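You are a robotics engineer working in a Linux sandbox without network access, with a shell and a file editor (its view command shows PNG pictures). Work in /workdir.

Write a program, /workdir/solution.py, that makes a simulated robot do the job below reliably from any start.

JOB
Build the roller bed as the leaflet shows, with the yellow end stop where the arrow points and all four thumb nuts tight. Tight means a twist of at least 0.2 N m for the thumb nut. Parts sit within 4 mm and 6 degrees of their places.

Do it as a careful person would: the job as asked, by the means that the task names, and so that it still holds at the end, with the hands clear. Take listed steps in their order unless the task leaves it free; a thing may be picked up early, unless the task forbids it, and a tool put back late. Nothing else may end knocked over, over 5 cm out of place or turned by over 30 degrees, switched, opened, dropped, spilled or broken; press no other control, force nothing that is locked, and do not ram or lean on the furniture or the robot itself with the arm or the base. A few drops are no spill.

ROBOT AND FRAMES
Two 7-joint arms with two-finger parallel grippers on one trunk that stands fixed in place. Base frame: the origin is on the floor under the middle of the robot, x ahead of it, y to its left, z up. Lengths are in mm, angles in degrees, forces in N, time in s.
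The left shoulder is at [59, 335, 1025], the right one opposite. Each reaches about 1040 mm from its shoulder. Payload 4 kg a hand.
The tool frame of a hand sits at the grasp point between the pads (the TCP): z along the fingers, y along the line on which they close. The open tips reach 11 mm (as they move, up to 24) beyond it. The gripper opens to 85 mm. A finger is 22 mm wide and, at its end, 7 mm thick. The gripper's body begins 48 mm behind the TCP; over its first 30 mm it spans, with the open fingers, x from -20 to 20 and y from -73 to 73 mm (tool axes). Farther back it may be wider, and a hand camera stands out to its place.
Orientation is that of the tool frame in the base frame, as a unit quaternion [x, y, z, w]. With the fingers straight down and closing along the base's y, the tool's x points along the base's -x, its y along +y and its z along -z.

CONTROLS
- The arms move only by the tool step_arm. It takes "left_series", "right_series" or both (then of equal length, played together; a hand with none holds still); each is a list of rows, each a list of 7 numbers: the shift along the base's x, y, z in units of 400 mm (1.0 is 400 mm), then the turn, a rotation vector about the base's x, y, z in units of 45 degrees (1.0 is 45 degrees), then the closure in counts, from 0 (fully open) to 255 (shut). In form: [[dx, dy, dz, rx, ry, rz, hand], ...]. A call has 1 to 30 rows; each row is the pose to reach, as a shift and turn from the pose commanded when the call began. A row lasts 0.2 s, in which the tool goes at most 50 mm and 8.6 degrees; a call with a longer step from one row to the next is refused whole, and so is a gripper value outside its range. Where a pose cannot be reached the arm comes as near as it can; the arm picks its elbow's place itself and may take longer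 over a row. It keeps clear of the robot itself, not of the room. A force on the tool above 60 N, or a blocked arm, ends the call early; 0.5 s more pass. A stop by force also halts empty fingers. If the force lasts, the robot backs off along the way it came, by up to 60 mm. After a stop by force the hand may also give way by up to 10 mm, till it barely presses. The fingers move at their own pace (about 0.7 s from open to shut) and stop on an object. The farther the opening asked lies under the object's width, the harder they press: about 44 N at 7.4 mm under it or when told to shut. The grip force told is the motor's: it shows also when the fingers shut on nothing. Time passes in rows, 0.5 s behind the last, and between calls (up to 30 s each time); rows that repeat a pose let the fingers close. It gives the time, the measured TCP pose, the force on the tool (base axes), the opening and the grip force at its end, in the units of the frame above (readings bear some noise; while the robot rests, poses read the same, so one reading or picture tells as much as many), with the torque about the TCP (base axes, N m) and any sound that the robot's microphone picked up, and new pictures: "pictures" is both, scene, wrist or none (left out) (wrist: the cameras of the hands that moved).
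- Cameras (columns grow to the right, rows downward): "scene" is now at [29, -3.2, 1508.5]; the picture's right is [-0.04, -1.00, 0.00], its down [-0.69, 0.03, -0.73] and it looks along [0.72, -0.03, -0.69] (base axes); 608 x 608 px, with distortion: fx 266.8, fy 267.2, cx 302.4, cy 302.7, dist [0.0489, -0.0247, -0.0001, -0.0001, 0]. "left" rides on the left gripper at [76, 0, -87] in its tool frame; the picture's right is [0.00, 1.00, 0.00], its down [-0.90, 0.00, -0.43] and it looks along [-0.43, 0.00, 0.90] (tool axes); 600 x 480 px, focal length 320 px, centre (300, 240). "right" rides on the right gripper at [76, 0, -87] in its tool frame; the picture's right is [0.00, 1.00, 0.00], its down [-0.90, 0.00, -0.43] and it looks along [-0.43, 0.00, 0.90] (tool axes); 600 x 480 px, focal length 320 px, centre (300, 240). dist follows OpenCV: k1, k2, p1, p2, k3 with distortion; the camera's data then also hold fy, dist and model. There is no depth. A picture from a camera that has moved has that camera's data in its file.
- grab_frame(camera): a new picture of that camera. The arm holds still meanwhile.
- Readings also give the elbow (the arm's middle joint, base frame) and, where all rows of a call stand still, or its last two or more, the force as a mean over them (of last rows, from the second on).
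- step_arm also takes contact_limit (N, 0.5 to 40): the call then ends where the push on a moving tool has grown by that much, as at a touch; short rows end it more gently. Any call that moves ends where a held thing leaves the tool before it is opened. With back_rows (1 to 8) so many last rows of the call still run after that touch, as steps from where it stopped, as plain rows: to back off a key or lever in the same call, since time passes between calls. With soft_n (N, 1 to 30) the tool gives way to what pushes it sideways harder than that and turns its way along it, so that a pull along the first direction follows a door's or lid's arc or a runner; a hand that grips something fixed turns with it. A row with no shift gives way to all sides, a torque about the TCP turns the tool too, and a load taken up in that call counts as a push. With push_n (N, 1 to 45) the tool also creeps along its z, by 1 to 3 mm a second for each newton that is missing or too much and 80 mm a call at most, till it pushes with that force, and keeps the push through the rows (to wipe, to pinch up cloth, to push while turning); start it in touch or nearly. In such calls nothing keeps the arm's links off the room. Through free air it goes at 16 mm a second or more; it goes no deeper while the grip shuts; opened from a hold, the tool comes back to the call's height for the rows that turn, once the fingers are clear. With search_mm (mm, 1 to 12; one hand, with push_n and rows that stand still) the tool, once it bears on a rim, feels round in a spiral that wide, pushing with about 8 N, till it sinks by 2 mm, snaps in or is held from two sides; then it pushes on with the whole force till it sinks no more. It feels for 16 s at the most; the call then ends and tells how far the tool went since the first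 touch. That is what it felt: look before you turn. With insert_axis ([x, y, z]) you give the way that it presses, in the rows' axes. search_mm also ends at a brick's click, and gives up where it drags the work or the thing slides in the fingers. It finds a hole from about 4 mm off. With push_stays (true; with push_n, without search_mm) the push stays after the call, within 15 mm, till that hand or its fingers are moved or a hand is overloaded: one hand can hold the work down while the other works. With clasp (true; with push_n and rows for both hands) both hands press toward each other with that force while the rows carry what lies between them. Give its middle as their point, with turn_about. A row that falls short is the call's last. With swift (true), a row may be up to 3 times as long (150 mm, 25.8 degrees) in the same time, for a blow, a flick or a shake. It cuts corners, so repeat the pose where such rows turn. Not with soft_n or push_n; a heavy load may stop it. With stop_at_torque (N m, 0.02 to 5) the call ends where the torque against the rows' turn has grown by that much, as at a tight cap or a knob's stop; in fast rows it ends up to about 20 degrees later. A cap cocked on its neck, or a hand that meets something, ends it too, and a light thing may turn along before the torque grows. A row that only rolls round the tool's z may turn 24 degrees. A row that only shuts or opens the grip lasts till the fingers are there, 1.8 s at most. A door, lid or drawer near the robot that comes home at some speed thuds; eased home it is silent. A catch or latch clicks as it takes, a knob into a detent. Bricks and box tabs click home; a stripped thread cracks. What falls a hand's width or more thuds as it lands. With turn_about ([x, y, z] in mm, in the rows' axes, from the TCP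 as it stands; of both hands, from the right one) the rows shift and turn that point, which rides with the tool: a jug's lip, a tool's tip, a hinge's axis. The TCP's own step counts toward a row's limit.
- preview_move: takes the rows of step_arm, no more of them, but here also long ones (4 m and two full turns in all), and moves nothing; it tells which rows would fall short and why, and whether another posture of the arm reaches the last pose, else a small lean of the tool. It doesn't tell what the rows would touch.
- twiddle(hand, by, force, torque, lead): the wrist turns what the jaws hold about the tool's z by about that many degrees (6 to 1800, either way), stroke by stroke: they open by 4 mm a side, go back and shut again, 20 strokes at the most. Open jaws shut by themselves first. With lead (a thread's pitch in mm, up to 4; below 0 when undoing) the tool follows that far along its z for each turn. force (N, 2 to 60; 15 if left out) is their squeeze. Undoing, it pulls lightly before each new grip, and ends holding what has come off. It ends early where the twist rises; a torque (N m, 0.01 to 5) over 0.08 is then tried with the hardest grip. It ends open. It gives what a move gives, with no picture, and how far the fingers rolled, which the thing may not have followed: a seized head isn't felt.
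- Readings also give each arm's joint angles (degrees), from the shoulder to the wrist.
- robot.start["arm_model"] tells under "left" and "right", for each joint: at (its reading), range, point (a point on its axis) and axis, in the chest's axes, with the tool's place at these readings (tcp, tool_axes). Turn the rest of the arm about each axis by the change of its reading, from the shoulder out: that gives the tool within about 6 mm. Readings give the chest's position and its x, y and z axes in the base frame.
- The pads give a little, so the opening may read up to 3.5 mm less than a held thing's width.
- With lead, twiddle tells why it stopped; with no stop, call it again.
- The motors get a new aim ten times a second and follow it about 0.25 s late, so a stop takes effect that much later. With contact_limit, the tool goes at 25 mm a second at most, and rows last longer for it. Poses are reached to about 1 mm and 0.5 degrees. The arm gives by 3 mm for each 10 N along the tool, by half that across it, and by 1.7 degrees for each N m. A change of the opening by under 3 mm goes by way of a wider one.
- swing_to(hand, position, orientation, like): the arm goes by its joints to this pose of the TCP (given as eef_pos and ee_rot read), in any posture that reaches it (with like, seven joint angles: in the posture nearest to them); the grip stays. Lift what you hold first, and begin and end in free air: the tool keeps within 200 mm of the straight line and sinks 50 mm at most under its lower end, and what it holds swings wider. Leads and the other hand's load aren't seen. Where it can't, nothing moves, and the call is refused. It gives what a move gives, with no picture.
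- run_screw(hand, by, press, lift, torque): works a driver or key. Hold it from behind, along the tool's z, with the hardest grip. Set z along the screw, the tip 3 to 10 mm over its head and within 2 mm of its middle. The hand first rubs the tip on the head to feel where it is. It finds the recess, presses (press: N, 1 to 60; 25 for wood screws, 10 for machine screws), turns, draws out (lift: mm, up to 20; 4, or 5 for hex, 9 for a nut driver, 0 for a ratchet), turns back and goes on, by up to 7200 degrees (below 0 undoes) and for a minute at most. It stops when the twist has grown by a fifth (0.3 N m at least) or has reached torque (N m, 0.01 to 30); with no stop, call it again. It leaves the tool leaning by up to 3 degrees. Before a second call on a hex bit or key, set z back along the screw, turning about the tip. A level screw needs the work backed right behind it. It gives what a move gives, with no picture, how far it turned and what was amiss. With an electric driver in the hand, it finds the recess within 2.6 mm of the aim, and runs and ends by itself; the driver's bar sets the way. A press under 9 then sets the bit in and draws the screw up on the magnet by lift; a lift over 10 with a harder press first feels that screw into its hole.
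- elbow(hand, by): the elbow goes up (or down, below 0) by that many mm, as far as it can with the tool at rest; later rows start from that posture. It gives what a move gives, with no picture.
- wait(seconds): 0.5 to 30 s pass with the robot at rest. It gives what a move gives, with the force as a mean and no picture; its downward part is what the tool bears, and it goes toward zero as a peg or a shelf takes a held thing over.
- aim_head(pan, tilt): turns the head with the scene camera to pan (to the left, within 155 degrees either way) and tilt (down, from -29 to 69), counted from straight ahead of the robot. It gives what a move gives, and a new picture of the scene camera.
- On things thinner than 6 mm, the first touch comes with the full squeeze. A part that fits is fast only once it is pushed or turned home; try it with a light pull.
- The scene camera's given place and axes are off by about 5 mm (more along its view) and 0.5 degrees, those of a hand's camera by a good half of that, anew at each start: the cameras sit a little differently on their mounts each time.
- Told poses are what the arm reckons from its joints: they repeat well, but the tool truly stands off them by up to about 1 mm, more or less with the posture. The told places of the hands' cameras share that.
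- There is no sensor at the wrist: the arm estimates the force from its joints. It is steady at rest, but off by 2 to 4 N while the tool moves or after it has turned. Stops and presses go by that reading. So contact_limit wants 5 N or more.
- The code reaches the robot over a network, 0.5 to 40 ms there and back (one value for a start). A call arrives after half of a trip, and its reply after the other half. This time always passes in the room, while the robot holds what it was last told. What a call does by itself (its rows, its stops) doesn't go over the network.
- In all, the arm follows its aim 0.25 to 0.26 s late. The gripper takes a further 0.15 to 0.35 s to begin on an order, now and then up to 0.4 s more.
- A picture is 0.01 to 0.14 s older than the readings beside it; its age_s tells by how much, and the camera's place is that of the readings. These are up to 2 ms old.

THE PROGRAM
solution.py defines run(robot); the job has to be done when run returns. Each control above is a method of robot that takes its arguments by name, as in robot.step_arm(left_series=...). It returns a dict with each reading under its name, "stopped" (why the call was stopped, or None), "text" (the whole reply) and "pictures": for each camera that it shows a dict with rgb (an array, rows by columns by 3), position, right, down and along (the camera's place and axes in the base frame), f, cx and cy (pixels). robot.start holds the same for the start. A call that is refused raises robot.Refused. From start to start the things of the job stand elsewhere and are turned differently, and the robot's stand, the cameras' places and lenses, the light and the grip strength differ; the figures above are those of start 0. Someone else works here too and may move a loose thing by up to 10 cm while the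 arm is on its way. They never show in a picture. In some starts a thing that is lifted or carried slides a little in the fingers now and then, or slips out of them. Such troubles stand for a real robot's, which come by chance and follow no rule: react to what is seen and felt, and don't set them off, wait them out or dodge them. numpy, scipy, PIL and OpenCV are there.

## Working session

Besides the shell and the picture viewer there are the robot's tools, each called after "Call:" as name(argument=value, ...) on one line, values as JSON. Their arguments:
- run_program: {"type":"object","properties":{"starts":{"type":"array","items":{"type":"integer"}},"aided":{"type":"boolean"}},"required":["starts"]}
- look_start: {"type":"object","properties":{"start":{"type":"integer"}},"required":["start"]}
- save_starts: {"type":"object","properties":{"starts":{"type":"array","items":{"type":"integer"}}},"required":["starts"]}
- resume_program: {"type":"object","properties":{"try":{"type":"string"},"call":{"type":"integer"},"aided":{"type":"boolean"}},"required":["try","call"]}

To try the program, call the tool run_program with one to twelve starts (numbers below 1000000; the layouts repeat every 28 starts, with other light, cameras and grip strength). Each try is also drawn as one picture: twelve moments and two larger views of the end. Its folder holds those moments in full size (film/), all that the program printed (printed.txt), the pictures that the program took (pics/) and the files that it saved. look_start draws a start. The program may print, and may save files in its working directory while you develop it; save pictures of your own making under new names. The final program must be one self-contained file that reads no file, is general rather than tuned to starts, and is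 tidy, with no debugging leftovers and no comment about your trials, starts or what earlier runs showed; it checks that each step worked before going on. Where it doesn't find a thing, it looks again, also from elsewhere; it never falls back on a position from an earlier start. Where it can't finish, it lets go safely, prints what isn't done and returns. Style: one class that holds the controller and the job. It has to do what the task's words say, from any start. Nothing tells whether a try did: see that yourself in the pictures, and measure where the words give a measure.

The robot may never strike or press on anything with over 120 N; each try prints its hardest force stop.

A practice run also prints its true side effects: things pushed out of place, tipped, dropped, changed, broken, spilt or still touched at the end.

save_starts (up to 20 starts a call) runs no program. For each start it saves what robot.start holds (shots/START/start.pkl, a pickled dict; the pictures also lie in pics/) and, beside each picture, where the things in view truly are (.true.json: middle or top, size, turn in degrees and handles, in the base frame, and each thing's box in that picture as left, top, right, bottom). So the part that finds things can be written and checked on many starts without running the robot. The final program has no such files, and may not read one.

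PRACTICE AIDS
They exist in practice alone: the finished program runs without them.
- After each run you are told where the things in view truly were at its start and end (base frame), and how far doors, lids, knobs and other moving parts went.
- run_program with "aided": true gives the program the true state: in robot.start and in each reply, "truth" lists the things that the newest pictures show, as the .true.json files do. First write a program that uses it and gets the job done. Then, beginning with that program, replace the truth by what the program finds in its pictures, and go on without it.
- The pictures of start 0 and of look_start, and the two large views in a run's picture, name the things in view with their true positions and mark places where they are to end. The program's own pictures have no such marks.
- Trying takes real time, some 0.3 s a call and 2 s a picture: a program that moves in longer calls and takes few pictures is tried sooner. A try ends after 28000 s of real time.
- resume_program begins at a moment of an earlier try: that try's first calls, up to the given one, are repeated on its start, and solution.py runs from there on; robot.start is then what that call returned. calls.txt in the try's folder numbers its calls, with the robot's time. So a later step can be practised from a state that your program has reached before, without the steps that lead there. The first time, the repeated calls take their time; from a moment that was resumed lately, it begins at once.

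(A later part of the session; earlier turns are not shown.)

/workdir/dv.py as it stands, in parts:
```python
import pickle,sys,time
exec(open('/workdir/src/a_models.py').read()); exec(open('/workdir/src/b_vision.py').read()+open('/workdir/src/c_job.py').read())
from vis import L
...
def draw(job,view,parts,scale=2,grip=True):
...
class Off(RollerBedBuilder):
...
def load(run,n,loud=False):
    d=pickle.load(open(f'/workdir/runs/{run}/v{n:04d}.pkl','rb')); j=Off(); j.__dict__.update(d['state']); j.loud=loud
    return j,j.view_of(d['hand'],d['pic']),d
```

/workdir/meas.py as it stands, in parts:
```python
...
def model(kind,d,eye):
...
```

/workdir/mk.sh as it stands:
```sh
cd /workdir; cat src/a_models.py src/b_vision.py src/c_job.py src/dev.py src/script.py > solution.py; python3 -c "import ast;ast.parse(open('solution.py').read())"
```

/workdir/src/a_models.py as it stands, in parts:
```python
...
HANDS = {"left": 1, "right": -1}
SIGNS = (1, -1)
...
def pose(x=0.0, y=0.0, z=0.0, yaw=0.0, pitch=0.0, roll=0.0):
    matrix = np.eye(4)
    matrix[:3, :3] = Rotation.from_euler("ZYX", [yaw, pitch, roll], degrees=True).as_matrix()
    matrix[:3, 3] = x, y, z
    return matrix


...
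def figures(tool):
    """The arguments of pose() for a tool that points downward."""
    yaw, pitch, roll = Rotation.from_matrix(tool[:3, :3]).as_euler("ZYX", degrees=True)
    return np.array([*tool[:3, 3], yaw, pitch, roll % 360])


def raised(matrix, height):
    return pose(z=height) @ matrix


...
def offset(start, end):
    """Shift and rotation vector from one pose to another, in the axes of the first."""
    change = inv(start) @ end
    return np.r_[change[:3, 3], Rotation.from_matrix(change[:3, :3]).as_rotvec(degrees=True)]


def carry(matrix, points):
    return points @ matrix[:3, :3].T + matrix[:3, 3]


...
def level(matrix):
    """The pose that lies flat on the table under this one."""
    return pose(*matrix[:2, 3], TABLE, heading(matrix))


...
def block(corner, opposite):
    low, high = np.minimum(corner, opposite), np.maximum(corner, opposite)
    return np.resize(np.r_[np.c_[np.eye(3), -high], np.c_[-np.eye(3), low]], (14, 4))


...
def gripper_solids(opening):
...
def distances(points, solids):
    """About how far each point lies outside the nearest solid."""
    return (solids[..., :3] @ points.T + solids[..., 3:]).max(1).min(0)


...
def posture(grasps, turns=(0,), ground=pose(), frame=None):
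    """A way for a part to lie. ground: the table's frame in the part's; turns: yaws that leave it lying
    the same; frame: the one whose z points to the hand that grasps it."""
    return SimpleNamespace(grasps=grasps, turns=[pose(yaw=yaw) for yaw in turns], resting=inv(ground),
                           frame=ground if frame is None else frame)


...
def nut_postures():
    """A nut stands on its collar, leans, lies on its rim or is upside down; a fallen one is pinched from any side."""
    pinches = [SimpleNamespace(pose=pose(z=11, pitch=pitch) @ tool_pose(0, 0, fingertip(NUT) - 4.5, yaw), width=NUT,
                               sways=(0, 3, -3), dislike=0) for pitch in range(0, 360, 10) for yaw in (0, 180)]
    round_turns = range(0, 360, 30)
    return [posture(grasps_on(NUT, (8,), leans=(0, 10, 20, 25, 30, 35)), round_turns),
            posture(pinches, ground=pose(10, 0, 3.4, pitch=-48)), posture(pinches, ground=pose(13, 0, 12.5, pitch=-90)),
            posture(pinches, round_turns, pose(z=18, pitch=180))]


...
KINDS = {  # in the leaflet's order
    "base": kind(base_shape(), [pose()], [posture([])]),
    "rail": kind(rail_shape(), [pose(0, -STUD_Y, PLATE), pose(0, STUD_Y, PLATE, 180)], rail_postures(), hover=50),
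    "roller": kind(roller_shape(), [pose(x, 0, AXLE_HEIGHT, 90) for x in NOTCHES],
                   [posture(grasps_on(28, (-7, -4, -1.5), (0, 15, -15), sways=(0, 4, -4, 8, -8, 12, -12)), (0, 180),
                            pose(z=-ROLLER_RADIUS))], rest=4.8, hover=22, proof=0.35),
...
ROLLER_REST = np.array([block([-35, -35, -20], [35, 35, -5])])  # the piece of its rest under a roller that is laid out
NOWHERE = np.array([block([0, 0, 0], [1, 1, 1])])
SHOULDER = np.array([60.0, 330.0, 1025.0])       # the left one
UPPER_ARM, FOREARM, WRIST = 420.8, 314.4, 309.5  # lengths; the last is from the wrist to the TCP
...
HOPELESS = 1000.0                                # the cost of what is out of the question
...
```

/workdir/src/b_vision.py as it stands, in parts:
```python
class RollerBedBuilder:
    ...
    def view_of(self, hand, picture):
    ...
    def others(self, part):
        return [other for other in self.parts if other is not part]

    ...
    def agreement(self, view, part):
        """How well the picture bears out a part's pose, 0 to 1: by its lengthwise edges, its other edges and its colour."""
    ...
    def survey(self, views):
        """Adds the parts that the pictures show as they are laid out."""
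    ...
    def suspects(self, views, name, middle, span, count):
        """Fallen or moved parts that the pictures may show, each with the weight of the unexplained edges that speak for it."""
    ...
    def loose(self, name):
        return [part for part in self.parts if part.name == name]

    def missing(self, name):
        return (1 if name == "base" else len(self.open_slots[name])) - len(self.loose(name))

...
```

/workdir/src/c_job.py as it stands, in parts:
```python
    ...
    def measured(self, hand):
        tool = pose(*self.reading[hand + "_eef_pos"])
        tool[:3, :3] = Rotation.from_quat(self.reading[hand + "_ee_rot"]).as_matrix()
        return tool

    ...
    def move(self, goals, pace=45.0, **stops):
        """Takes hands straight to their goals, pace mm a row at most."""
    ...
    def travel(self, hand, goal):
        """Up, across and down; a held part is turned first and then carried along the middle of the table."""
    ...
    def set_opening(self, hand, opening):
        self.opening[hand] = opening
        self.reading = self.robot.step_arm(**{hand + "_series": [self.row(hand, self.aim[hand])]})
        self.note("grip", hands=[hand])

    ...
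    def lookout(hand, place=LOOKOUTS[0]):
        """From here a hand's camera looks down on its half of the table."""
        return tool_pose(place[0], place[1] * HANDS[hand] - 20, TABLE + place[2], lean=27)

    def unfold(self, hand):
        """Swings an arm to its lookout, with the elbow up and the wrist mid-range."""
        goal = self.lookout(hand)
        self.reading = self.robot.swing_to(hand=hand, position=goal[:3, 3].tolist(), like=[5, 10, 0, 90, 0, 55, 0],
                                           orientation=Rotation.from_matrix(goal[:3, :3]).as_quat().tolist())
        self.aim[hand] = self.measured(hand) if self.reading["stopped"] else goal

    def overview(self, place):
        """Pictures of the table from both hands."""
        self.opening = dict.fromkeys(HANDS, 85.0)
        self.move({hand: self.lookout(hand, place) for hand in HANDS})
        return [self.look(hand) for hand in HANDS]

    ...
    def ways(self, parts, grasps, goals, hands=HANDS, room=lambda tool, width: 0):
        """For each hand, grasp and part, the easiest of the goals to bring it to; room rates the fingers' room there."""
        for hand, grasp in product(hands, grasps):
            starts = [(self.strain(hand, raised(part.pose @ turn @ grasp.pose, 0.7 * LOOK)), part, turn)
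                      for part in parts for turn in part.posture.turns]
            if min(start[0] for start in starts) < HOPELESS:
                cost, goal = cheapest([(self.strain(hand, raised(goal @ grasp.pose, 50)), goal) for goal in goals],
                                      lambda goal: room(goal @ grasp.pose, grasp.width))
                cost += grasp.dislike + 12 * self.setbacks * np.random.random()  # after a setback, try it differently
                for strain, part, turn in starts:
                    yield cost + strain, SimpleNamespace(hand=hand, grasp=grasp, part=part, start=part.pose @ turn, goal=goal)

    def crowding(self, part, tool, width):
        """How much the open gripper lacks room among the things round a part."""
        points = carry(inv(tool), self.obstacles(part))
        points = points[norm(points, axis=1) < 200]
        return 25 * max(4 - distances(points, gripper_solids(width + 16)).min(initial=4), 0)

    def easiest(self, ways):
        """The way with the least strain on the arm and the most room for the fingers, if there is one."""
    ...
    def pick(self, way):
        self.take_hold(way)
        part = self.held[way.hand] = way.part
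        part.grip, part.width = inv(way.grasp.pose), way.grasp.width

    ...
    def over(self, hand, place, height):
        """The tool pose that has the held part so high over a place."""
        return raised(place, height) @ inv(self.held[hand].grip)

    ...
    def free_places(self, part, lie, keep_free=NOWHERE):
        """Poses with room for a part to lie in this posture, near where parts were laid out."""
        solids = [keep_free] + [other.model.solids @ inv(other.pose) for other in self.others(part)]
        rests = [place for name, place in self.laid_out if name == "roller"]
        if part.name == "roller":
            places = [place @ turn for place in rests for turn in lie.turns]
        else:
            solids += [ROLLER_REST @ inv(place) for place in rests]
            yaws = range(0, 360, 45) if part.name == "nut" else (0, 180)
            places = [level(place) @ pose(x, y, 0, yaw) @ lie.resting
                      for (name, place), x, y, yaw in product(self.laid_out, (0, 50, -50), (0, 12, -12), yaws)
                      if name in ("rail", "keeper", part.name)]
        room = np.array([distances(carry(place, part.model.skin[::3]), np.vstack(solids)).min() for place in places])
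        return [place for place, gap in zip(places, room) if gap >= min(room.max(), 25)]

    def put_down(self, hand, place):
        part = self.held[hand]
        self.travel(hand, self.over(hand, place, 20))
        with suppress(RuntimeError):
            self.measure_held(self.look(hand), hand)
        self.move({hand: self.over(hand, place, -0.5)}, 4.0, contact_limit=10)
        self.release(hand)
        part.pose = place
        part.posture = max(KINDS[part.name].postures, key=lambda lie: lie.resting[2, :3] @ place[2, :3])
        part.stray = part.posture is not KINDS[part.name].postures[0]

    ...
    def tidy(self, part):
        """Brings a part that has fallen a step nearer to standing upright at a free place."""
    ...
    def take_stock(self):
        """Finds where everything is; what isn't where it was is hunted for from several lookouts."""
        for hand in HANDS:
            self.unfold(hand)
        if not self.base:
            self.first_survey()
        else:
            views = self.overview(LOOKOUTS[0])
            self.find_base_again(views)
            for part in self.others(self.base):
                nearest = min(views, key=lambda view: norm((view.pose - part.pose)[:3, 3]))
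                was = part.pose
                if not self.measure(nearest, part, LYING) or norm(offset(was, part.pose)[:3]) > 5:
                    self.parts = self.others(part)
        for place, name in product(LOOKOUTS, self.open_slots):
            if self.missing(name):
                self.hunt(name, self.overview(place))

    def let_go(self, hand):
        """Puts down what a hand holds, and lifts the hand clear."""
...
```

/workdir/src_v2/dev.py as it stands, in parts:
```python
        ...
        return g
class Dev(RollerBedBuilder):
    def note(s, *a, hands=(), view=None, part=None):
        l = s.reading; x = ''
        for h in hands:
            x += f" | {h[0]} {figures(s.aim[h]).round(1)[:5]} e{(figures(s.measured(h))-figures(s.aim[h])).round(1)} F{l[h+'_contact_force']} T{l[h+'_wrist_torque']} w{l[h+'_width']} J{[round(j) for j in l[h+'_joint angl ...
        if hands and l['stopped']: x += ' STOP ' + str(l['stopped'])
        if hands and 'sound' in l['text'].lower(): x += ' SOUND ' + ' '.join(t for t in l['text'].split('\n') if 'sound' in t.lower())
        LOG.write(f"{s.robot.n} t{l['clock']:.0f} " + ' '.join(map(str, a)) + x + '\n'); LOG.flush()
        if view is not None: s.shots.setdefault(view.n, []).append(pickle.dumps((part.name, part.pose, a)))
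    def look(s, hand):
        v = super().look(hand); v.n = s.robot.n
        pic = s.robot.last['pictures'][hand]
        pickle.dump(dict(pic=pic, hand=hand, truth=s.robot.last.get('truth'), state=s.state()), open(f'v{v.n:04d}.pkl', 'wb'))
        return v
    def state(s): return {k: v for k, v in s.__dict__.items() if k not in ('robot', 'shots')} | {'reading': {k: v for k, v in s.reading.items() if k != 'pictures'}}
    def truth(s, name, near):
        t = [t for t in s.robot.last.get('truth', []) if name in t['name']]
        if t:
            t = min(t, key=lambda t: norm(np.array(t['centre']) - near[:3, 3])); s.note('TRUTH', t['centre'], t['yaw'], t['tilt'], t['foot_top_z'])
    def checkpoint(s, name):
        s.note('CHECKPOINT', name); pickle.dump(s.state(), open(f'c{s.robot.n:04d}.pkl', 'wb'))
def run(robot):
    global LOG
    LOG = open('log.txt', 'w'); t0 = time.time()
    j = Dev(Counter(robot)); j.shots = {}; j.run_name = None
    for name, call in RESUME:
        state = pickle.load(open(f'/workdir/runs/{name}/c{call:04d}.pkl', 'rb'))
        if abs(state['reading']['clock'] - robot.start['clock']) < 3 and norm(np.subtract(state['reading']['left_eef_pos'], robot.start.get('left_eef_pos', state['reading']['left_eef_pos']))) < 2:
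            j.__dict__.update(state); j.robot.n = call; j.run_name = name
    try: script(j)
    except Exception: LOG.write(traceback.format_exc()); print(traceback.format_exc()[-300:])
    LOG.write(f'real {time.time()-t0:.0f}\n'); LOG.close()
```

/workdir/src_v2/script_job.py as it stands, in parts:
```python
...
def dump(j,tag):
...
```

```bash
cd /workdir && python3 - <<'E'
def sub(a,b,n=1):
    global s
    assert s.count(a)>=1,a
    s=s.replace(a,b,n)
def between(a,b,new):
    global s
    i=s.index(a); k=s.index(b,i); s=s[:i]+new+s[k:]
p='src/a_models.py'; s=open(p).read()
sub("for pitch in range(0, 360, 10)","for pitch in range(5, 360, 10)")
sub("SHOULDER =","CAMERA_BODY = np.array([block([30, -25, -130], [100, 25, -70])])  # in the tool's frame\nSHOULDER =")
open(p,'w').write(s)
p='src/c_job.py'; s=open(p).read()
between("    def unfold(","    def overview(",'''    def unfold(self):
        """Swings the arms to their lookouts, with the elbows up and the wrists mid-range; one may have to wait for the other."""
        for hand in [*HANDS] * 2:
            goal = self.lookout(hand)
            if norm(offset(goal, self.measured(hand))) > 5:
                with suppress(self.robot.Refused):
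                    self.reading = self.robot.swing_to(
                        hand=hand, position=goal[:3, 3].tolist(), like=[5, 10, 0, 90, 0, 55, 0],
                        orientation=Rotation.from_matrix(goal[:3, :3]).as_quat().tolist())
                    self.aim[hand] = self.measured(hand) if self.reading["stopped"] else goal

''')
sub('''        for hand in HANDS:
            self.unfold(hand)
''','''        self.unfold()
''')
sub('''                      for part in parts for turn in part.posture.turns]
            if min(start[0] for start in starts) < HOPELESS:''','''                      for part in parts for turn in part.posture.turns
                      if (part.pose @ turn @ grasp.pose)[2, 0] < 0.72]  # leaning further, the fingers hide the part
            if any(start[0] < HOPELESS for start in starts):''')
sub("distances(points, gripper_solids(width + 16))","distances(points, np.r_[gripper_solids(width + 16), CAMERA_BODY])")
sub('''            for hand in HANDS:
                self.let_go(hand)
''','''            for hand in HANDS:
                with suppress(RuntimeError, self.robot.Refused):
                    self.let_go(hand)
''')
open(p,'w').write(s)
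E
cat > t16.py <<'E'
from dv import *
def fresh(run,ns):
    ds=[pickle.load(open(f'runs/{run}/v{n:04d}.pkl','rb')) for n in ns]
    j=Off(); j.__dict__.update(ds[0]['state']); j.loud=True; j.setbacks=0; j.slides=0; j.laid_out=[]
    return j,[j.view_of(d['hand'],d['pic']) for d in ds]
j,views=fresh('021_start1',(4,5))
t=time.time(); j.survey(views); print('survey',time.time()-t)
j.base,=j.loose('base'); j.laid_out=[(p.name,p.pose) for p in j.others(j.base)]
for name in ('rail','roller','keeper','stop','nut'):
    t=time.time(); up=KINDS[name].postures[0]
    w=j.easiest(j.ways(j.loose(name),up.grasps,[j.base.pose@s@q for s in j.open_slots[name] for q in up.turns])); print(round(time.time()-t,2))
j.shift=lambda w:print('  shift',w and w.hand); j.hand_over=lambda w:print('  hand_over',w.hand,figures(w.goal@w.grasp.pose).round())
for name in ('rail','keeper','stop','nut'):
    for part in j.loose(name)[:2]:
        was=part.pose
        for k,lie in enumerate(KINDS[name].postures[1:]):
            for yaw in (0,180):
                part.pose=level(was)@pose(yaw=yaw)@lie.resting; part.posture=lie
                t=time.time(); print(name,k+1,yaw,part.pose[:2,3].round()); j.loud=False; j.tidy(part); print('   %.1f s'%(time.time()-t))
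        part.pose=was; part.posture=KINDS[name].postures[0]
pickle.dump(j.__dict__,open('/tmp/j1.pkl','wb')) if 0 else None
E
python3 t16.py 2>&1 | grep -v notches | tr '\n' '|' | sed 's/|   / /g; s/|  / /g' | tr '|' '\n'
```

```text
search base 0.98 [705.6 -25.8 740. ] -92.6 1
search nut 0.96 [660.  294.1 740. ] -0.0 4
search nut 0.96 [ 782.7 -357.1  740. ] -164.7 3
search nut 0.95 [ 883.2 -378.8  740. ] 65.1 2
search nut 0.92 [742.6 290.  740. ] 86.8 1
search stop 0.97 [553.3 -48.8 740. ] -88.3 1
search keeper 0.98 [721.8 242.3 740. ] -178.9 2
search keeper 0.94 [ 685.3 -294.5  740. ] 178.0 1
search rail 0.93 [673.2 179.4 740. ] 0.5 2
search rail 0.91 [ 707.9 -246.6  740. ] 1.6 1
search roller 0.92 [ 669.3 -422.2  758.8] -64.8 6
search roller 0.91 [ 614.7 -447.3  758.8] 114.9 5
search roller 0.91 [619.6 404.9 758.8] 89.5 4
search roller 0.87 [559.7 405.3 758.8] 89.7 3
search roller 0.81 [ 561.3 -472.4  758.8] 113.1 2
search roller 0.76 [679.5 404.3 758.8] 89.2 1
survey 11.251374244689941
plan rail left 17 0.0 [669. 179. 773.   1. -15. 180.] [631. -18. 785. -93. -15. 180.]
0.03
plan roller right 18 0.0 [ 561. -472.  775.  113.    0.  180.] [ 700. -146.  790.   -3.    0.  180.]
0.23
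plan keeper right 16 0.0 [ 705. -295.  772.   -2.  -20.  180.] [632.  -3. 812.  87. -20. 180.]
0.04
plan stop right 17 0.0 [553. -49. 776.  92.   0. 180.] [ 699. -171.  820.   -3.    0.  180.]
0.01
plan nut left 13 0.0 [660. 294. 771.  -0.   0. 180.] [637. 122. 821.  -3.   0. 180.]
0.1
rail 1 0 [673. 193.] hand_over left [627.  21. 931.  14. -14. 133.] 0.0 s
rail 1 180 [673. 165.] hand_over right [627. -21. 931. -14. -14. 227.] 0.0 s
rail 2 0 [673. 165.] hand_over right [627. -21. 931. -14. -14. 227.] 0.0 s
rail 2 180 [673. 193.] hand_over left [627.  21. 931.  14. -14. 133.] 0.0 s
rail 3 0 [673. 179.] hand_over left [629.  21. 931.   7.  -7. 135.] 0.0 s
rail 3 180 [673. 179.] hand_over left [629.  21. 931.   7.  -7. 135.] 0.0 s
rail 1 0 [ 708. -233.] hand_over left [622.  20. 930.  31. -27. 127.] 0.0 s
rail 1 180 [ 708. -261.] hand_over right [629. -20. 930.  -7.  -7. 225.] 0.0 s
rail 2 0 [ 708. -261.] hand_over right [629. -20. 930.  -7.  -7. 225.] 0.0 s
rail 2 180 [ 708. -233.] hand_over left [622.  20. 930.  31. -27. 127.] 0.0 s
rail 3 0 [ 708. -247.] hand_over right [629. -21. 931.  -7.  -7. 225.] 0.0 s
rail 3 180 [ 708. -247.] hand_over right [629. -21. 931.  -7.  -7. 225.] 0.0 s
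keeper 1 0 [722. 243.] shift None 0.1 s
keeper 1 180 [722. 242.] hand_over left [645.  19. 929.   0.   0. 135.] 0.0 s
keeper 1 0 [ 685. -294.] hand_over right [645. -19. 929.  -0.   0. 225.] 0.0 s
keeper 1 180 [ 685. -295.] shift None 0.0 s
stop 1 0 [555. -49.] hand_over right [635. -19. 929.  -0.   0. 225.] 0.0 s
stop 1 180 [552. -49.] hand_over right [635. -19. 929.  -0.   0. 225.] 0.0 s
nut 1 0 [651. 294.] shift left 0.1 s
nut 1 180 [669. 294.] shift left 0.1 s
nut 2 0 [647. 294.] shift left 0.2 s
nut 2 180 [672. 294.] shift left 0.2 s
nut 3 0 [660. 294.] shift left 0.4 s
nut 3 180 [660. 294.] shift left 0.4 s
nut 1 0 [ 792. -355.] shift right 0.1 s
nut 1 180 [ 774. -360.] shift right 0.1 s
nut 2 0 [ 795. -354.] shift right 0.2 s
nut 2 180 [ 771. -360.] shift right 0.2 s
nut 3 0 [ 783. -357.] shift right 0.4 s
nut 3 180 [ 783. -357.] shift right 0.4 s
```

```bash
cd /workdir && python3 - <<'E'
def sub(a,b,n=1):
    global s
    assert s.count(a)>=1,a
    s=s.replace(a,b,n)
def between(a,b,new):
    global s
    i=s.index(a); k=s.index(b,i); s=s[:i]+new+s[k:]
p='src/c_job.py'; s=open(p).read()
between("            yaws = range(0, 360, 45) if","    def put_down(",'''            places = [level(place) @ pose(x, y, 0, yaw) @ lie.resting
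                      for (name, place), x, y, yaw in product(self.laid_out, (0, 50, -50), (0, 12, -12), range(0, 360, 45))
                      if name in ("rail", "keeper", part.name)]
        solids = np.vstack(solids + [TABLE_EDGES])
        room = np.array([distances(carry(place, part.model.skin[::3]), solids).min() for place in places])
        return [place for place, gap in zip(places, room) if gap >= min(room.max(), 20)]

''')
open(p,'w').write(s)
p='src/a_models.py'; s=open(p).read()
sub("NOWHERE =","TABLE_EDGES = np.array([block([0, -999, 0], [490, 999, 999])] + [block([0, s * 585, 0], [999, s * 999, 999]) for s in SIGNS])\nNOWHERE =")
open(p,'w').write(s)
p='src/dev.py'; s=open(p).read()
between("    def truth(","    def checkpoint(",'''    def truth(s, name, near):
        t = [t for t in s.robot.last.get('truth', []) if t['name'] == FULL[name]]
        if t:
            t = min(t, key=lambda t: norm(np.array(t['centre'][:2]) - near)); s.note('TRUTH', name, t['centre'], t['yaw'], t['tilt'], t['foot_top_z'])
    def examine(s, name, middle):
        super().examine(name, middle); s.truth(name, middle)
    def finish(s, part):
        super().finish(part); s.checkpoint(part.name)
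    def take_stock(s):
        s.checkpoint('stock'); super().take_stock(); s.checkpoint('stocked')
''')
sub("class Dev(","FULL={'base':'roller bed base','rail':'notched rail','keeper':'keeper strip','roller':'roller','stop':'end stop','nut':'thumb nut'}\nclass Dev(")
sub("j.shots = {}; j.run_name = None","j.shots = {}; j.run_name = None; START = int(os.getcwd().split('start')[-1]) if 'start' in os.getcwd() else None; print(os.getcwd()) if START is None else 0")
sub("j.__dict__.update(state); j.robot.n = call; j.run_name = name","j.__dict__.update(state); j.robot.n = call; j.run_name = name; relink(j)")
sub("def run(robot):",'''def relink(j):
    for p in j.parts:
        p.posture = max(KINDS[p.name].postures, key=lambda lie: lie.resting[2, :3] @ p.posture.resting[2, :3])
        if p.name != 'base': p.model = KINDS[p.name].model
def run(robot):''')
open(p,'w').write(s)
E
cat >> dv.py <<'E'
def relink(j):
    for p in j.parts:
        if hasattr(p,'posture'): p.posture = max(KINDS[p.name].postures, key=lambda lie: lie.resting[2, :3] @ p.posture.resting[2, :3])
        else: p.posture=KINDS[p.name].postures[0]; p.stray=False
        if p.name != 'base': p.model = KINDS[p.name].model
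_load=load
def load(run,n,loud=False):
    j,v,d=_load(run,n,loud); relink(j); return j,v,d
E
cat > src/script.py <<'E'
RESUME=[]
def recover(j):
    for _ in range(3):
        try:
            for h in HANDS: j.let_go(h)
            j.take_stock()
            for _ in range(4):
                strays=[p for p in j.parts if p.stray]
                if not strays: break
                j.note('TIDY',strays[0].name,KINDS[strays[0].name].postures.index(strays[0].posture) if 0 else figures(strays[0].pose).round()); j.tidy(strays[0])
            j.note('RECOVERED',[n for n in j.open_slots if j.missing(n)]); j.setbacks=0; return
        except (RuntimeError,j.robot.Refused) as e: j.note('SETBACK',e); j.setbacks+=1; print(j.robot.n,e)
def drop(j,name,side,where=None,roll=0,pitch=0,h=40,move=None):
    part=max(j.loose(name),key=lambda p:side*p.pose[1,3])
    way=j.easiest(j.ways([part],part.posture.grasps,[(part.pose if where is None else where)@t for t in part.posture.turns]+([] if where is None else [where@pose(yaw=180)])))
    j.pick(way); hand=way.hand; j.note('DROP',name,roll,pitch,h)
    t=j.over(hand,way.goal,h); j.travel(hand,raised(t,30))
    j.move({hand:t@pose(z=15,roll=roll,pitch=pitch)@pose(z=-15)})
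    j.held[hand]=None; j.parts=j.others(part); j.set_opening(hand,70)
    recover(j)
def script(j):
    j.take_stock(); y=round(j.base.pose[1,3])
    B=j.base.pose
    if abs(y+26)<3:
        drop(j,'rail',1,roll=55,h=45); drop(j,'rail',1,roll=-55,h=45); drop(j,'rail',-1,roll=-75,h=110)
    elif abs(y+41)<3:
        drop(j,'stop',1,roll=60,h=45); drop(j,'keeper',1,roll=65,h=50); drop(j,'keeper',-1,roll=65,h=50)
    elif abs(y+32)<3:
        drop(j,'nut',-1,pitch=60,h=25); drop(j,'nut',1,pitch=60,h=60); drop(j,'nut',1,pitch=65,h=110); drop(j,'nut',-1,pitch=45,h=10)
    else:
        drop(j,'rail',1,where=B@pose(20,-50,12,10),h=65); drop(j,'roller',1,where=pose(650,230,758,90),h=60); drop(j,'keeper',-1,where=B@pose(90,0,12,50),h=65)
E
sh mk.sh; python3 t16.py 2>&1 | grep -A1 '^keeper'
```

```text
keeper 1 0 [722. 243.]
  shift None
--
keeper 1 180 [722. 242.]
  hand_over left [645.  19. 929.   0.   0. 135.]
--
keeper 1 0 [ 685. -294.]
  hand_over right [645. -19. 929.  -0.   0. 225.]
--
keeper 1 180 [ 685. -295.]
  shift None
```

Call:
run_program(starts=[1,2,3,4], aided=true)

```text
start 1: the program ran to its end; ended at 628 s after 295 calls; force stops 0; side effects: none; picture: runs/022_start1/film.png
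truly, at the start (base frame, mm): roller bed base middle [705.0, -26.0, 769.0], turned -93.0 degrees; notched rail middle [673.0, 178.0, 754.0], turned 1.0 degrees; keeper strip middle [722.0, 242.0, 751.0], turned 1.0 degrees; notched rail middle [708.0, -244.0, 754.0], turned 2.0 degrees; keeper strip middle [686.0, -292.0, 751.0], turned -2.0 degrees; roller middle [559.0, 405.0, 759.0], turned -90.0 degrees; roller middle [619.0, 404.0, 759.0], turned -90.0 degrees; roller middle [679.0, 404.0, 759.0], turned -90.0 degrees; roller middle [561.0, -470.0, 759.0], turned -65.0 degrees; roller middle [615.0, -445.0, 759.0], turned -65.0 degrees; roller middle [670.0, -419.0, 759.0], turned -65.0 degrees; end stop middle [554.0, -48.0, 756.0], turned -88.0 degrees; thumb nut middle [660.0, 294.0, 749.0], turned 10.0 degrees; thumb nut middle [744.0, 290.0, 749.0], turned 0.0 degrees; thumb nut middle [782.0, -355.0, 749.0], turned 5.0 degrees; thumb nut middle [881.0, -376.0, 749.0], turned -27.0 degrees
truly, at the end (base frame, mm): roller bed base middle [705.0, -26.0, 769.0], turned -93.0 degrees; notched rail middle [673.0, 191.0, 750.0], turned 0.0 degrees; keeper strip middle [693.0, 235.0, 751.0], turned 0.0 degrees; notched rail middle [713.0, -239.0, 750.0], turned -4.0 degrees; keeper strip middle [687.0, -305.0, 751.0], turned -2.0 degrees; roller middle [559.0, 405.0, 759.0], turned -90.0 degrees; roller middle [619.0, 404.0, 759.0], turned -90.0 degrees; roller middle [679.0, 404.0, 759.0], turned -90.0 degrees; roller middle [561.0, -470.0, 759.0], turned -65.0 degrees; roller middle [615.0, -445.0, 759.0], turned -65.0 degrees; roller middle [670.0, -419.0, 759.0], turned -65.0 degrees; end stop middle [554.0, -48.0, 756.0], turned -88.0 degrees;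 thumb nut middle [660.0, 294.0, 749.0], turned 10.0 degrees; thumb nut middle [744.0, 290.0, 749.0], turned 0.0 degrees; thumb nut middle [782.0, -355.0, 749.0], turned 5.0 degrees; thumb nut middle [881.0, -376.0, 749.0], turned -27.0 degrees
106 the rail isn't where it was
138 the rail isn't in the fingers as it was taken
170 the rail isn't in the fingers as it was taken
229 the rail isn't where it was
255 the rail isn't where it was
295 the rail isn't where it was

start 2: the program ran to its end; ended at 392 s after 233 calls; force stops 0; side effects: none; picture: runs/022_start2/film.png
truly, at the start (base frame, mm): roller bed base middle [697.0, -41.0, 769.0], turned -89.0 degrees; notched rail middle [683.0, 170.0, 754.0], turned 1.0 degrees; keeper strip middle [685.0, 216.0, 751.0], turned 0.0 degrees; notched rail middle [720.0, -244.0, 754.0], turned -2.0 degrees; keeper strip middle [711.0, -294.0, 751.0], turned 0.0 degrees; roller middle [554.0, 375.0, 759.0], turned -84.0 degrees; roller middle [614.0, 381.0, 759.0], turned -84.0 degrees; roller middle [673.0, 388.0, 759.0], turned -84.0 degrees; roller middle [562.0, -437.0, 759.0], turned -107.0 degrees; roller middle [620.0, -455.0, 759.0], turned -107.0 degrees; roller middle [677.0, -472.0, 759.0], turned -107.0 degrees; end stop middle [572.0, -84.0, 756.0], turned -95.0 degrees; thumb nut middle [790.0, 292.0, 749.0], turned -36.0 degrees; thumb nut middle [758.0, 347.0, 749.0], turned 27.0 degrees; thumb nut middle [884.0, -345.0, 749.0], turned -9.0 degrees; thumb nut middle [769.0, -374.0, 749.0], turned -32.0 degrees
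truly, at the end (base frame, mm): roller bed base middle [697.0, -41.0, 769.0], turned -89.0 degrees; notched rail middle [683.0, 170.0, 754.0], turned 1.0 degrees; keeper strip middle [687.0, 228.0, 751.0], turned 0.0 degrees; notched rail middle [720.0, -244.0, 754.0], turned -2.0 degrees; keeper strip middle [721.0, -319.0, 746.0], turned 14.0 degrees; roller middle [554.0, 375.0, 759.0], turned -84.0 degrees; roller middle [613.0, 382.0, 759.0], turned -84.0 degrees; roller middle [673.0, 388.0, 759.0], turned -84.0 degrees; roller middle [562.0, -437.0, 759.0], turned -107.0 degrees; roller middle [620.0, -455.0, 759.0], turned -107.0 degrees; roller middle [677.0, -472.0, 759.0], turned -107.0 degrees; end stop middle [564.0, -33.0, 756.0], turned -95.0 degrees; thumb nut middle [807.0, 361.0, 749.0], turned -97.0 degrees; thumb nut middle [758.0, 347.0, 749.0], turned 27.0 degrees; thumb nut middle [884.0, -345.0, 749.0], turned -9.0 degrees; thumb nut middle [769.0, -374.0, 749.0], turned -32.0 degrees
60 the left hand didn't get where it was sent
213 a part is out of the hands' reach
224 a part is out of the hands' reach
233 a part is out of the hands' reach

start 3: the program ran to its end; ended at 543 s after 365 calls; force stops 0; side effects: none; picture: runs/022_start3/film.png
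truly, at the start (base frame, mm): roller bed base middle [690.0, -32.0, 769.0], turned -94.0 degrees; notched rail middle [777.0, 189.0, 754.0], turned -3.0 degrees; keeper strip middle [778.0, 239.0, 751.0], turned -2.0 degrees; notched rail middle [689.0, -235.0, 754.0], turned 0.0 degrees; keeper strip middle [703.0, -284.0, 751.0], turned 1.0 degrees; roller middle [556.0, 401.0, 759.0], turned -102.0 degrees; roller middle [614.0, 388.0, 759.0], turned -102.0 degrees; roller middle [673.0, 375.0, 759.0], turned -102.0 degrees; roller middle [555.0, -462.0, 759.0], turned -78.0 degrees; roller middle [614.0, -449.0, 759.0], turned -78.0 degrees; roller middle [672.0, -436.0, 759.0], turned -78.0 degrees; end stop middle [540.0, -41.0, 756.0], turned -103.0 degrees; thumb nut middle [779.0, 293.0, 749.0], turned 22.0 degrees; thumb nut middle [866.0, 291.0, 749.0], turned 14.0 degrees; thumb nut middle [834.0, -364.0, 749.0], turned -8.0 degrees; thumb nut middle [756.0, -356.0, 749.0], turned 4.0 degrees
truly, at the end (base frame, mm): roller bed base middle [690.0, -32.0, 769.0], turned -94.0 degrees; notched rail middle [777.0, 189.0, 754.0], turned -3.0 degrees; keeper strip middle [778.0, 239.0, 751.0], turned -2.0 degrees; notched rail middle [689.0, -235.0, 754.0], turned 0.0 degrees; keeper strip middle [703.0, -284.0, 751.0], turned 1.0 degrees; roller middle [556.0, 401.0, 759.0], turned -102.0 degrees; roller middle [614.0, 388.0, 759.0], turned -102.0 degrees; roller middle [673.0, 375.0, 759.0], turned -102.0 degrees; roller middle [555.0, -462.0, 759.0], turned -78.0 degrees; roller middle [614.0, -449.0, 759.0], turned -78.0 degrees; roller middle [672.0, -436.0, 759.0], turned -78.0 degrees; end stop middle [540.0, -41.0, 756.0], turned -103.0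 degrees; thumb nut middle [1036.0, 330.0, 752.0], turned 33.0 degrees; thumb nut middle [1135.0, 332.0, 749.0], turned -76.0 degrees; thumb nut middle [880.0, -342.0, 752.0], turned -179.0 degrees; thumb nut middle [740.0, -353.0, 749.0], turned 143.0 degrees
44 a part is out of the hands' reach
55 a part is out of the hands' reach
64 a part is out of the hands' reach
96 a part is out of the hands' reach
107 a part is out of the hands' reach
116 a part is out of the hands' reach
solution.py:667: UserWarning: Gimbal lock detected. Setting third angle to zero since it is not possible to uniquely determine all angles.
  self.note("move", hands=list(tracks))
solution.py:737: UserWarning: Gimbal lock detected. Setting third angle to zero since it is not possible to uniquely determine all angles.
  self.note("grip", hands=[hand])
184 the left hand didn't get where it was sent
205 a part is out of the hands' reach
216 a part is out of the hands' reach
271 a part is out of the hands' reach
315 a part is out of the hands' reach
365 the left hand didn't get where it was sent

start 4: the program ran to its end; ended at 322 s after 183 calls; force stops 0; side effects: none; picture: runs/022_start4/film.png
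truly, at the start (base frame, mm): roller bed base middle [716.0, -19.0, 769.0], turned -89.0 degrees; notched rail middle [722.0, 181.0, 754.0], turned 3.0 degrees; keeper strip middle [754.0, 239.0, 751.0], turned -4.0 degrees; notched rail middle [717.0, -228.0, 754.0], turned 1.0 degrees; keeper strip middle [692.0, -293.0, 751.0], turned 2.0 degrees; roller middle [573.0, 387.0, 759.0], turned -73.0 degrees; roller middle [630.0, 405.0, 759.0], turned -73.0 degrees; roller middle [687.0, 423.0, 759.0], turned -73.0 degrees; roller middle [565.0, -436.0, 759.0], turned -104.0 degrees; roller middle [624.0, -450.0, 759.0], turned -104.0 degrees; roller middle [682.0, -464.0, 759.0], turned -104.0 degrees; end stop middle [553.0, 45.0, 756.0], turned -89.0 degrees; thumb nut middle [762.0, 299.0, 749.0], turned -15.0 degrees; thumb nut middle [832.0, 310.0, 749.0], turned 28.0 degrees; thumb nut middle [848.0, -352.0, 749.0], turned 16.0 degrees; roller rest middle [624.0, -450.0, 745.0], turned -104.0 degrees
truly, at the end (base frame, mm): roller bed base middle [716.0, -19.0, 769.0], turned -89.0 degrees; notched rail middle [673.0, 178.0, 754.0], turned 3.0 degrees; keeper strip middle [754.0, 239.0, 751.0], turned -4.0 degrees; notched rail middle [717.0, -228.0, 754.0], turned 1.0 degrees; keeper strip middle [694.0, -305.0, 751.0], turned 3.0 degrees; roller middle [573.0, 387.0, 759.0], turned -73.0 degrees; roller middle [630.0, 405.0, 759.0], turned -72.0 degrees; roller middle [687.0, 423.0, 759.0], turned -73.0 degrees; roller middle [565.0, -436.0, 759.0], turned -104.0 degrees; roller middle [624.0, -450.0, 759.0], turned -104.0 degrees; roller middle [682.0, -464.0, 759.0], turned -104.0 degrees; end stop middle [553.0, 45.0, 756.0], turned -89.0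 degrees; thumb nut middle [750.0, 301.0, 749.0], turned -4.0 degrees; thumb nut middle [832.0, 310.0, 749.0], turned 28.0 degrees; thumb nut middle [848.0, -352.0, 749.0], turned 16.0 degrees; thumb nut middle [753.0, -418.0, 749.0], turned 5.0 degrees
```

```bash
cd /workdir; P='DROP|TIDY|RECOV|SETBACK|suspect|examine|TRUTH'; for s in 1 2; do echo == $s; W=130 ./lg 022_start$s 0 999 "$P" | sed 's/ t[0-9]* / /'; tail -1 runs/022_start$s/log.txt; done
```

```text
== 1
18 DROP rail 55 0 45
36 suspect rail 125.3 0.98 [669. 194. 749. 10. -0. 85.]
43 examine rail [669. 194.] 0.86 [669.4 195.4 750.1 10.1 -0. 89.8]
43 TRUTH rail [672.0, 182.0, 750.0] 10.0 90 [740.0, 760.0]
43 TIDY rail [669. 195. 750. 10. -0. 90.]
69 RECOVERED []
77 DROP rail -55 0 45
95 suspect rail 113.2 0.99 [676. 169. 750. -6. -0. 265.]
102 examine rail [676. 169.] 0.69 [680.4 197.6 750.5 174. -0.1 269.4]
102 TRUTH rail [678.0, 184.0, 750.0] -6.0 90 [740.0, 760.0]
102 TIDY rail [680. 198. 751. 174. -0. 269.]
106 SETBACK the rail isn't where it was
120 suspect rail 113.2 0.99 [676. 168. 750. -6. -1. 265.]
127 examine rail [676. 168.] 0.69 [679.8 197.5 750.1 173.9 0. 269.5]
127 TRUTH rail [678.0, 184.0, 750.0] -6.0 90 [740.0, 760.0]
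127 TIDY rail [680. 197. 750. 174. 0. 269.]
138 SETBACK the rail isn't in the fingers as it was taken
158 TIDY rail [673. 203. 750. -180. 0. 270.]
170 SETBACK the rail isn't in the fingers as it was taken
180 DROP rail -75 0 110
207 suspect rail 106.1 0.95 [713. -227. 756. 176. -2. 265.]
214 examine rail [713. -227.] 0.57 [710.6 -254. 751. -4.5 -0. 270. ]
214 TRUTH rail [713.0, -239.0, 750.0] -4.0 90 [740.0, 760.0]
217 suspect keeper 127.3 0.97 [683. -305. 743. 173. -1. 359.]
224 examine keeper [683. -305.] 0.75 [683.1 -304.9 740.4 173. -0. 359.4]
224 TRUTH keeper [684.0, -304.0, 751.0] -7.0 0 [740.0, 762.0]
224 TIDY rail [672. 204. 750. -180. 0. 270.]
229 SETBACK the rail isn't where it was
243 suspect rail 113.2 0.99 [672. 175. 750. 0. -0. 265.]
250 examine rail [672. 175.] 0.71 [672.7 204.5 750.3 -179.6 -0.1 269.4]
250 TRUTH rail [673.0, 191.0, 750.0] 0.0 90 [740.0, 760.0]
250 TIDY rail [712. -254. 751. -4. -0. 270.]
255 SETBACK the rail isn't where it was
269 suspect rail 104.3 0.95 [713. -227. 756. 176. -2. 265.]
276 examine rail [713. -227.] 0.57 [711.1 -254.1 750. -4.5 -0. 270.1]
276 TRUTH rail [713.0, -239.0, 750.0] -4.0 90 [740.0, 760.0]
276 TIDY keeper [683. -305. 740. 173. -0. 359.]
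289 TIDY rail [672. 204. 750. -180. -0. 269.]
295 SETBACK the rail isn't where it was
real 874
== 2
18 DROP stop 60 0 45
36 suspect stop 38.5 0.85 [574. -94. 763. 91. 3. 92.]
43 examine stop [574. -94.] 0.93 [571.9 -87.6 749. 91.5 -0.3 103.1]
43 TRUTH stop [588.0, -87.0, 746.0] -89.0 104 [733.0, 758.0]
43 TIDY stop [572. -88. 749. 91. -0. 103.]
60 SETBACK the left hand didn't get where it was sent
77 suspect stop 53.1 0.92 [648. 23. 752. -36. 0. 0.]
84 examine stop [648. 23.] 0.94 [648.2 23.2 752. 144.5 -0.2 359.8]
84 TRUTH stop [648.0, 23.0, 768.0] -36.0 0 [752.0, 784.0]
84 TIDY stop [648. 23. 752. 144. -0. 360.]
97 RECOVERED []
104 DROP keeper 65 0 50
122 suspect keeper 110.8 0.96 [674. 235. 741. -165. -0. 360.]
129 examine keeper [674. 235.] 0.95 [674.2 235.2 740. -165.3 -0. 359.3]
129 TRUTH keeper [674.0, 235.0, 751.0] 15.0 0 [740.0, 762.0]
132 suspect nut 13.3 0.67 [788. 352. 768. -41. 87. 0.]
139 examine nut [788. 352.] 0.86 [804.1 327.8 752.8 62.5 89.9 1.2]
139 TRUTH nut [809.0, 335.0, 752.0] -28.0 90 [735.0, 770.0]
139 TIDY keeper [674. 235. 740. -165. -0. 359.]
152 TIDY nut [804. 328. 753. 63. 90. 1.]
166 TIDY nut [798. 359. 745. 15. 48. 0.]
180 RECOVERED []
188 DROP keeper 65 0 50
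206 suspect keeper 56.8 0.82 [718. -309. 752. 14. 1. 114.]
213 examine keeper [718. -309.] 0.72 [718. -308.9 747.2 14. -0.3 107.4]
213 TRUTH keeper [721.0, -319.0, 746.0] 14.0 114 [733.0, 760.0]
213 TIDY keeper [718. -309. 747. 14. -0. 107.]
213 SETBACK a part is out of the hands' reach
224 TIDY keeper [718. -309. 747. 14. -0. 107.]
224 SETBACK a part is out of the hands' reach
233 TIDY keeper [718. -309. 747. 14. -0. 107.]
233 SETBACK a part is out of the hands' reach
real 427
```

```bash
cd /workdir && cat > t17.py <<'E'
from dv import *
import sys
run=sys.argv[1]; name=sys.argv[2]; n=int(sys.argv[3]); middle=np.array([float(a) for a in sys.argv[4:6]])
import glob
ns=sorted(int(f[-8:-4]) for f in glob.glob(f'runs/{run}/v*.pkl')); ns=[k for k in ns if k<=n][-3:]
L3=[load(run,k) for k in ns]; j=L3[-1][0]; views=[]
for jj,v,d in L3: v.mount=j.mounts[d['hand']]; views.append(v)
t=time.time(); res=sorted(j.suspects(views,name,middle,40,2),key=lambda e:-e[0]); print(time.time()-t)
seen=[]
for w,p,part in res:
    if any(norm(offset(part.pose,q.pose))<3 for q in seen): continue
    seen.append(part); print(round(w,1),round(p,2),figures(part.pose).round(1),[round(j.agreement(v,part),2) for v in views])
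    if len(seen)>5: break
ims=[draw(j,v,[seen[0]],1.0) for v in views]
cv2.imwrite('pics/m.png',np.hstack(ims))
E
python3 t17.py 022_start1 rail 102 676 169; W=200 ./lg 022_start2 43 62; W=200 ./lg 022_start1 43 69 'move|grip|measure'
```

```text
5.839751720428467
123.7 0.69 [680.1 197.6 750.6 174.   -0.1 269.4] [np.float64(0.99), np.float64(0.9), np.float64(0.17)]
103.6 0.6 [675.8 198.  750.6 173.9  -0.1 269.4] [np.float64(0.95), np.float64(0.68), np.float64(0.18)]
99.1 0.58 [676.8 169.8 750.3  -6.1  -0.  270.4] [np.float64(0.98), np.float64(0.76), np.float64(0.0)]
80.5 0.48 [669.4 198.7 750.5 173.9   0.  269.5] [np.float64(0.93), np.float64(0.25), np.float64(0.25)]
61.6 0.45 [662.4 171.3 750.4  -6.1   0.  270.3] [np.float64(0.85), np.float64(0.51), np.float64(0.0)]
51.9 0.42 [679.9 197.6 750.5  -6.1   0.   90.5] [np.float64(0.7), np.float64(0.37), np.float64(0.19)]
43 t85 examine stop [574. -94.] 0.93 [571.9 -87.6 749. 91.5 -0.3 103.1]
43 t85 TRUTH stop [588.0, -87.0, 746.0] -89.0 104 [733.0, 758.0]
43 t85 CHECKPOINT stocked
43 t85 TIDY stop [572. -88. 749. 91. -0. 103.]
43 t85 plan stop right 61 0.0 [579. -43. 775. -89. 0. 167.] [635. -19. 929. -0. 0. 225.]
44 t90 move | r [578.8 -42.6 905.3 -88.5 0.3] e[-0. -0. -0.3 0. -0.2 -0.1] F[-0.9, 0.2, 0.9] w59.6
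45 t90 measure stop 0.84 0 [0.61 0. 0.19 0. -0.21 0. ]
46 t91 move | r [587.1 -42. 809.3 -88.7 0.3] e[-0.2 -0.2 -0.2 0.3 -0.1 -0.2] F[-1.9, 0.2, 1.3] w19.6
47 t91 measure stop 0.95 0 [0.22 -0.09 -0.23 0.01 -0.02 0. ]
48 t93 move | r [579. -41.8 775.2 -88.8 0.3] e[0.2 0.4 -0.5 0.4 -0.1 -0.2] F[1.4, 0.9, -1.4] w19.6
49 t94 grip | r [579. -41.8 775.2 -88.8 0.3] e[0.2 0.3 -0.6 -0.2 -0.1 -0.1] F[0.8, 1.0, -1.5] w4.0
50 t96 move | r [579. -41.8 845.2 -88.8 0.3] e[-0.1 -0.1 0.3 -0.2 -0. -0.2] F[0.6, 0.7, -1.5] w4.0
51 t99 move | r [635. -19.2 929.2 -0. 0. ] e[0.4 -0.1 -0.3 0.2 0.2 -0.1] F[1.1, 0.2, -2.2] w4.0
52 t99 measure stop 0.9 0 [-0.52 -0.18 0.32 0.06 0.22 0.03]
53 t102 move | l [700.4 67.3 976. 0.4 0. ] e[0. -1. -0.5 0.1 0.3 0.1] F[3.0, 1.0, -0.8] w19.6
54 t105 move | l [700.6 24.7 933.7 0.4 0. ] e[-0.1 -0.1 -0. 0.1 0.3 0.1] F[-0.3, -2.8, 0.9] w19.6
55 t106 grip | l [700.6 24.7 933.7 0.4 0. ] e[-0.1 -0.1 0.3 0.3 0.2 0.1] F[0.0, -2.8, 1.3] w4.0
56 t108 grip | r [635. -19.2 929.2 -0. 0. ] e[0.3 0.3 -0.3 0.2 0.2 -0.1] F[1.8, 0.2, -1.2] w20.0
57 t109 move | r [635.3 -68.6 978.8 -0. 0. ] e[0.2 -0.1 0.4 -0. -0.1 -0.1] F[1.2, -0.5, -0.7] w20.0
58 t110 move | r [635.3 -68.6 982.2 -0. 0. ] e[-0. 0.3 -0.1 -0. -0.1 -0.1] F[1.3, -1.3, -1.0] w20.0
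59 t112 move | r [520. -430. 1000. 0. -10.] e[-0.4 -0.4 0. 0. 0.1 0. ] F[0.2, 0.2, -0.8] w20.0
60 t115 move | l [650. 24.7 840.8 -94.7 0. ] e[30.4 1.2 60.2 62.6 -0.5 -29.4] F[0.0, -1.2, 1.1] w4.0
60 t115 SETBACK the left hand didn't get where it was sent
61 t117 move | l [680.4 25.9 946. -32. -0.5] e[-2.5 -0.3 -22.6 0.1 -0.4 0.1] F[-0.6, -1.5, -0.8] w4.0
62 t118 move | l [650. 25.9 845.6 -94.7 0. ] e[25.1 0.3 71.7 59.7 -1.3 -27.9] F[-0.8, -0.5, -0.2] w4.0
44 t115 move | l [669.2 181.2 899. 10.1 -10. ] e[-0.1 0.4 -0. 0.1 -0.2 -0.1] F[-0.8, -1.9, 2.2] w60.4
45 t115 measure rail 0.92 0 [0.26 -0.01 -0.31 0. -0.03 0. ]
46 t116 move | l [669.4 181.7 804. 10.1 -10. ] e[-0.6 -0.1 -0.5 0.2 -0.2 -0.1] F[-0.5, -0.3, -0.5] w44.6
47 t116 measure rail 0.9 0 [-0.09 0.15 -0.11 0. 0. 0. ]
48 t118 move | l [669.3 181.7 769.2 10.1 -10. ] e[0. -0.3 0.3 0.2 -0.2 -0.1] F[-2.2, 1.6, 4.0] w44.6
49 t120 grip | l [669.3 181.7 769.2 10.1 -10. ] e[0. -0.2 0.3 0.2 -0.2 -0.1] F[-1.9, 1.1, 5.3] w28.1
50 t121 move | l [669.3 181.7 837.8 10.1 -10. ] e[-0.4 -0.1 -0.4 0.2 -0.1 -0.1] F[1.3, -1.1, -1.8] w28.1
51 t123 move | l [650. 181.7 930.4 7.1 -7.1] e[0. 0. -0. 0.2 -0.1 0.2] F[-3.0, 0.6, -0.1] w28.1
52 t125 move | l [650. 20.4 930.4 7.1 -7.1] e[-0.2 -0.6 0.3 0.2 0. -0. ] F[-1.7, 0.0, 1.0] w28.1
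53 t126 move | l [677.3 20.4 930.4 7.1 -7.1] e[-0.4 0.1 -0. 0.1 -0.1 -0. ] F[-1.6, -0.4, 0.6] w28.1
54 t126 measure rail 0.82 0 [0.27 0.1 -0.23 0.07 -0.09 -0.3 ]
55 t128 move | r [627.6 -48.4 972.7 -10.9 -10.5] e[-0.8 0.6 -0.5 0. -0. -0.1] F[-1.0, 1.3, -1.7] w36.0
56 t132 move | r [627.7 -5.9 930.3 -10.9 -10.5] e[-0.1 -0.3 0.3 0. -0. -0.1] F[-1.2, 0.2, 1.2] w36.0
57 t133 grip | r [627.7 -5.9 930.3 -10.9 -10.5] e[-0.1 -0.5 -0. -0.1 -0. -0.3] F[-1.2, 0.6, 0.5] w20.1
58 t134 grip | l [677.3 20.4 930.4 7.1 -7.1] e[-0.3 0.5 0.4 0.1 -0.1 -0. ] F[-1.7, 0.9, 0.9] w44.6
59 t135 move | l [677.5 69.8 980. 7.1 -7.1] e[-0.1 0.3 0.3 0.1 -0.1 -0. ] F[-0.8, 0.5, -1.5] w44.6
60 t136 move | l [677.5 69.8 984. 7.1 -7.1] e[0.1 0.1 0.6 0.1 -0.1 -0. ] F[-1.8, 0.9, 2.1] w44.6
61 t139 move | l [520. 430. 1000. 0. -10.] e[0.1 0.4 0.5 0. -0.1 -0.2] F[0.8, -0.6, 1.0] w44.6
62 t141 move | r [650. -5.9 839.2 0.4 -15. ] e[-0.2 -0. -0.7 -0.2 0.1 0.1] F[-3.2, 1.3, 1.5] w20.1
63 t144 move | r [650. 178. 839.2 0.4 -15. ] e[0. 0.3 0.3 -0.1 0.1 0.1] F[-3.2, -0.7, 1.1] w20.1
64 t145 move | r [621.1 178. 839.2 0.4 -15. ] e[0.1 0.1 0.5 -0.1 0.1 0.2] F[-2.4, -1.0, 0.7] w20.1
65 t146 move | r [621.1 178. 792.9 0.4 -15. ] e[0.6 0.4 0.4 -0.2 0.1 0.2] F[-2.1, -0.2, 0.4] w20.1
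66 t146 measure rail 0.93 0 [-0.85 -0.41 0.64 -0.06 0.1 -0.08]
67 t148 move | r [621.9 178.3 771.7 0.5 -15.1] e[0.4 -0.2 1.1 -0.2 0. 0. ] F[-0.6, 1.5, 2.9] w20.1
68 t150 grip | r [621.9 178.3 771.7 0.5 -15.1] e[-0.3 -0. 0.1 -0.2 0. 0. ] F[-0.1, 1.5, 1.5] w27.7
69 t151 move | r [621.9 178.3 811.7 0.5 -15.1] e[0. -0.1 0.9 -0.3 0. 0.1] F[0.9, 0.0, 2.3] w27.7
```

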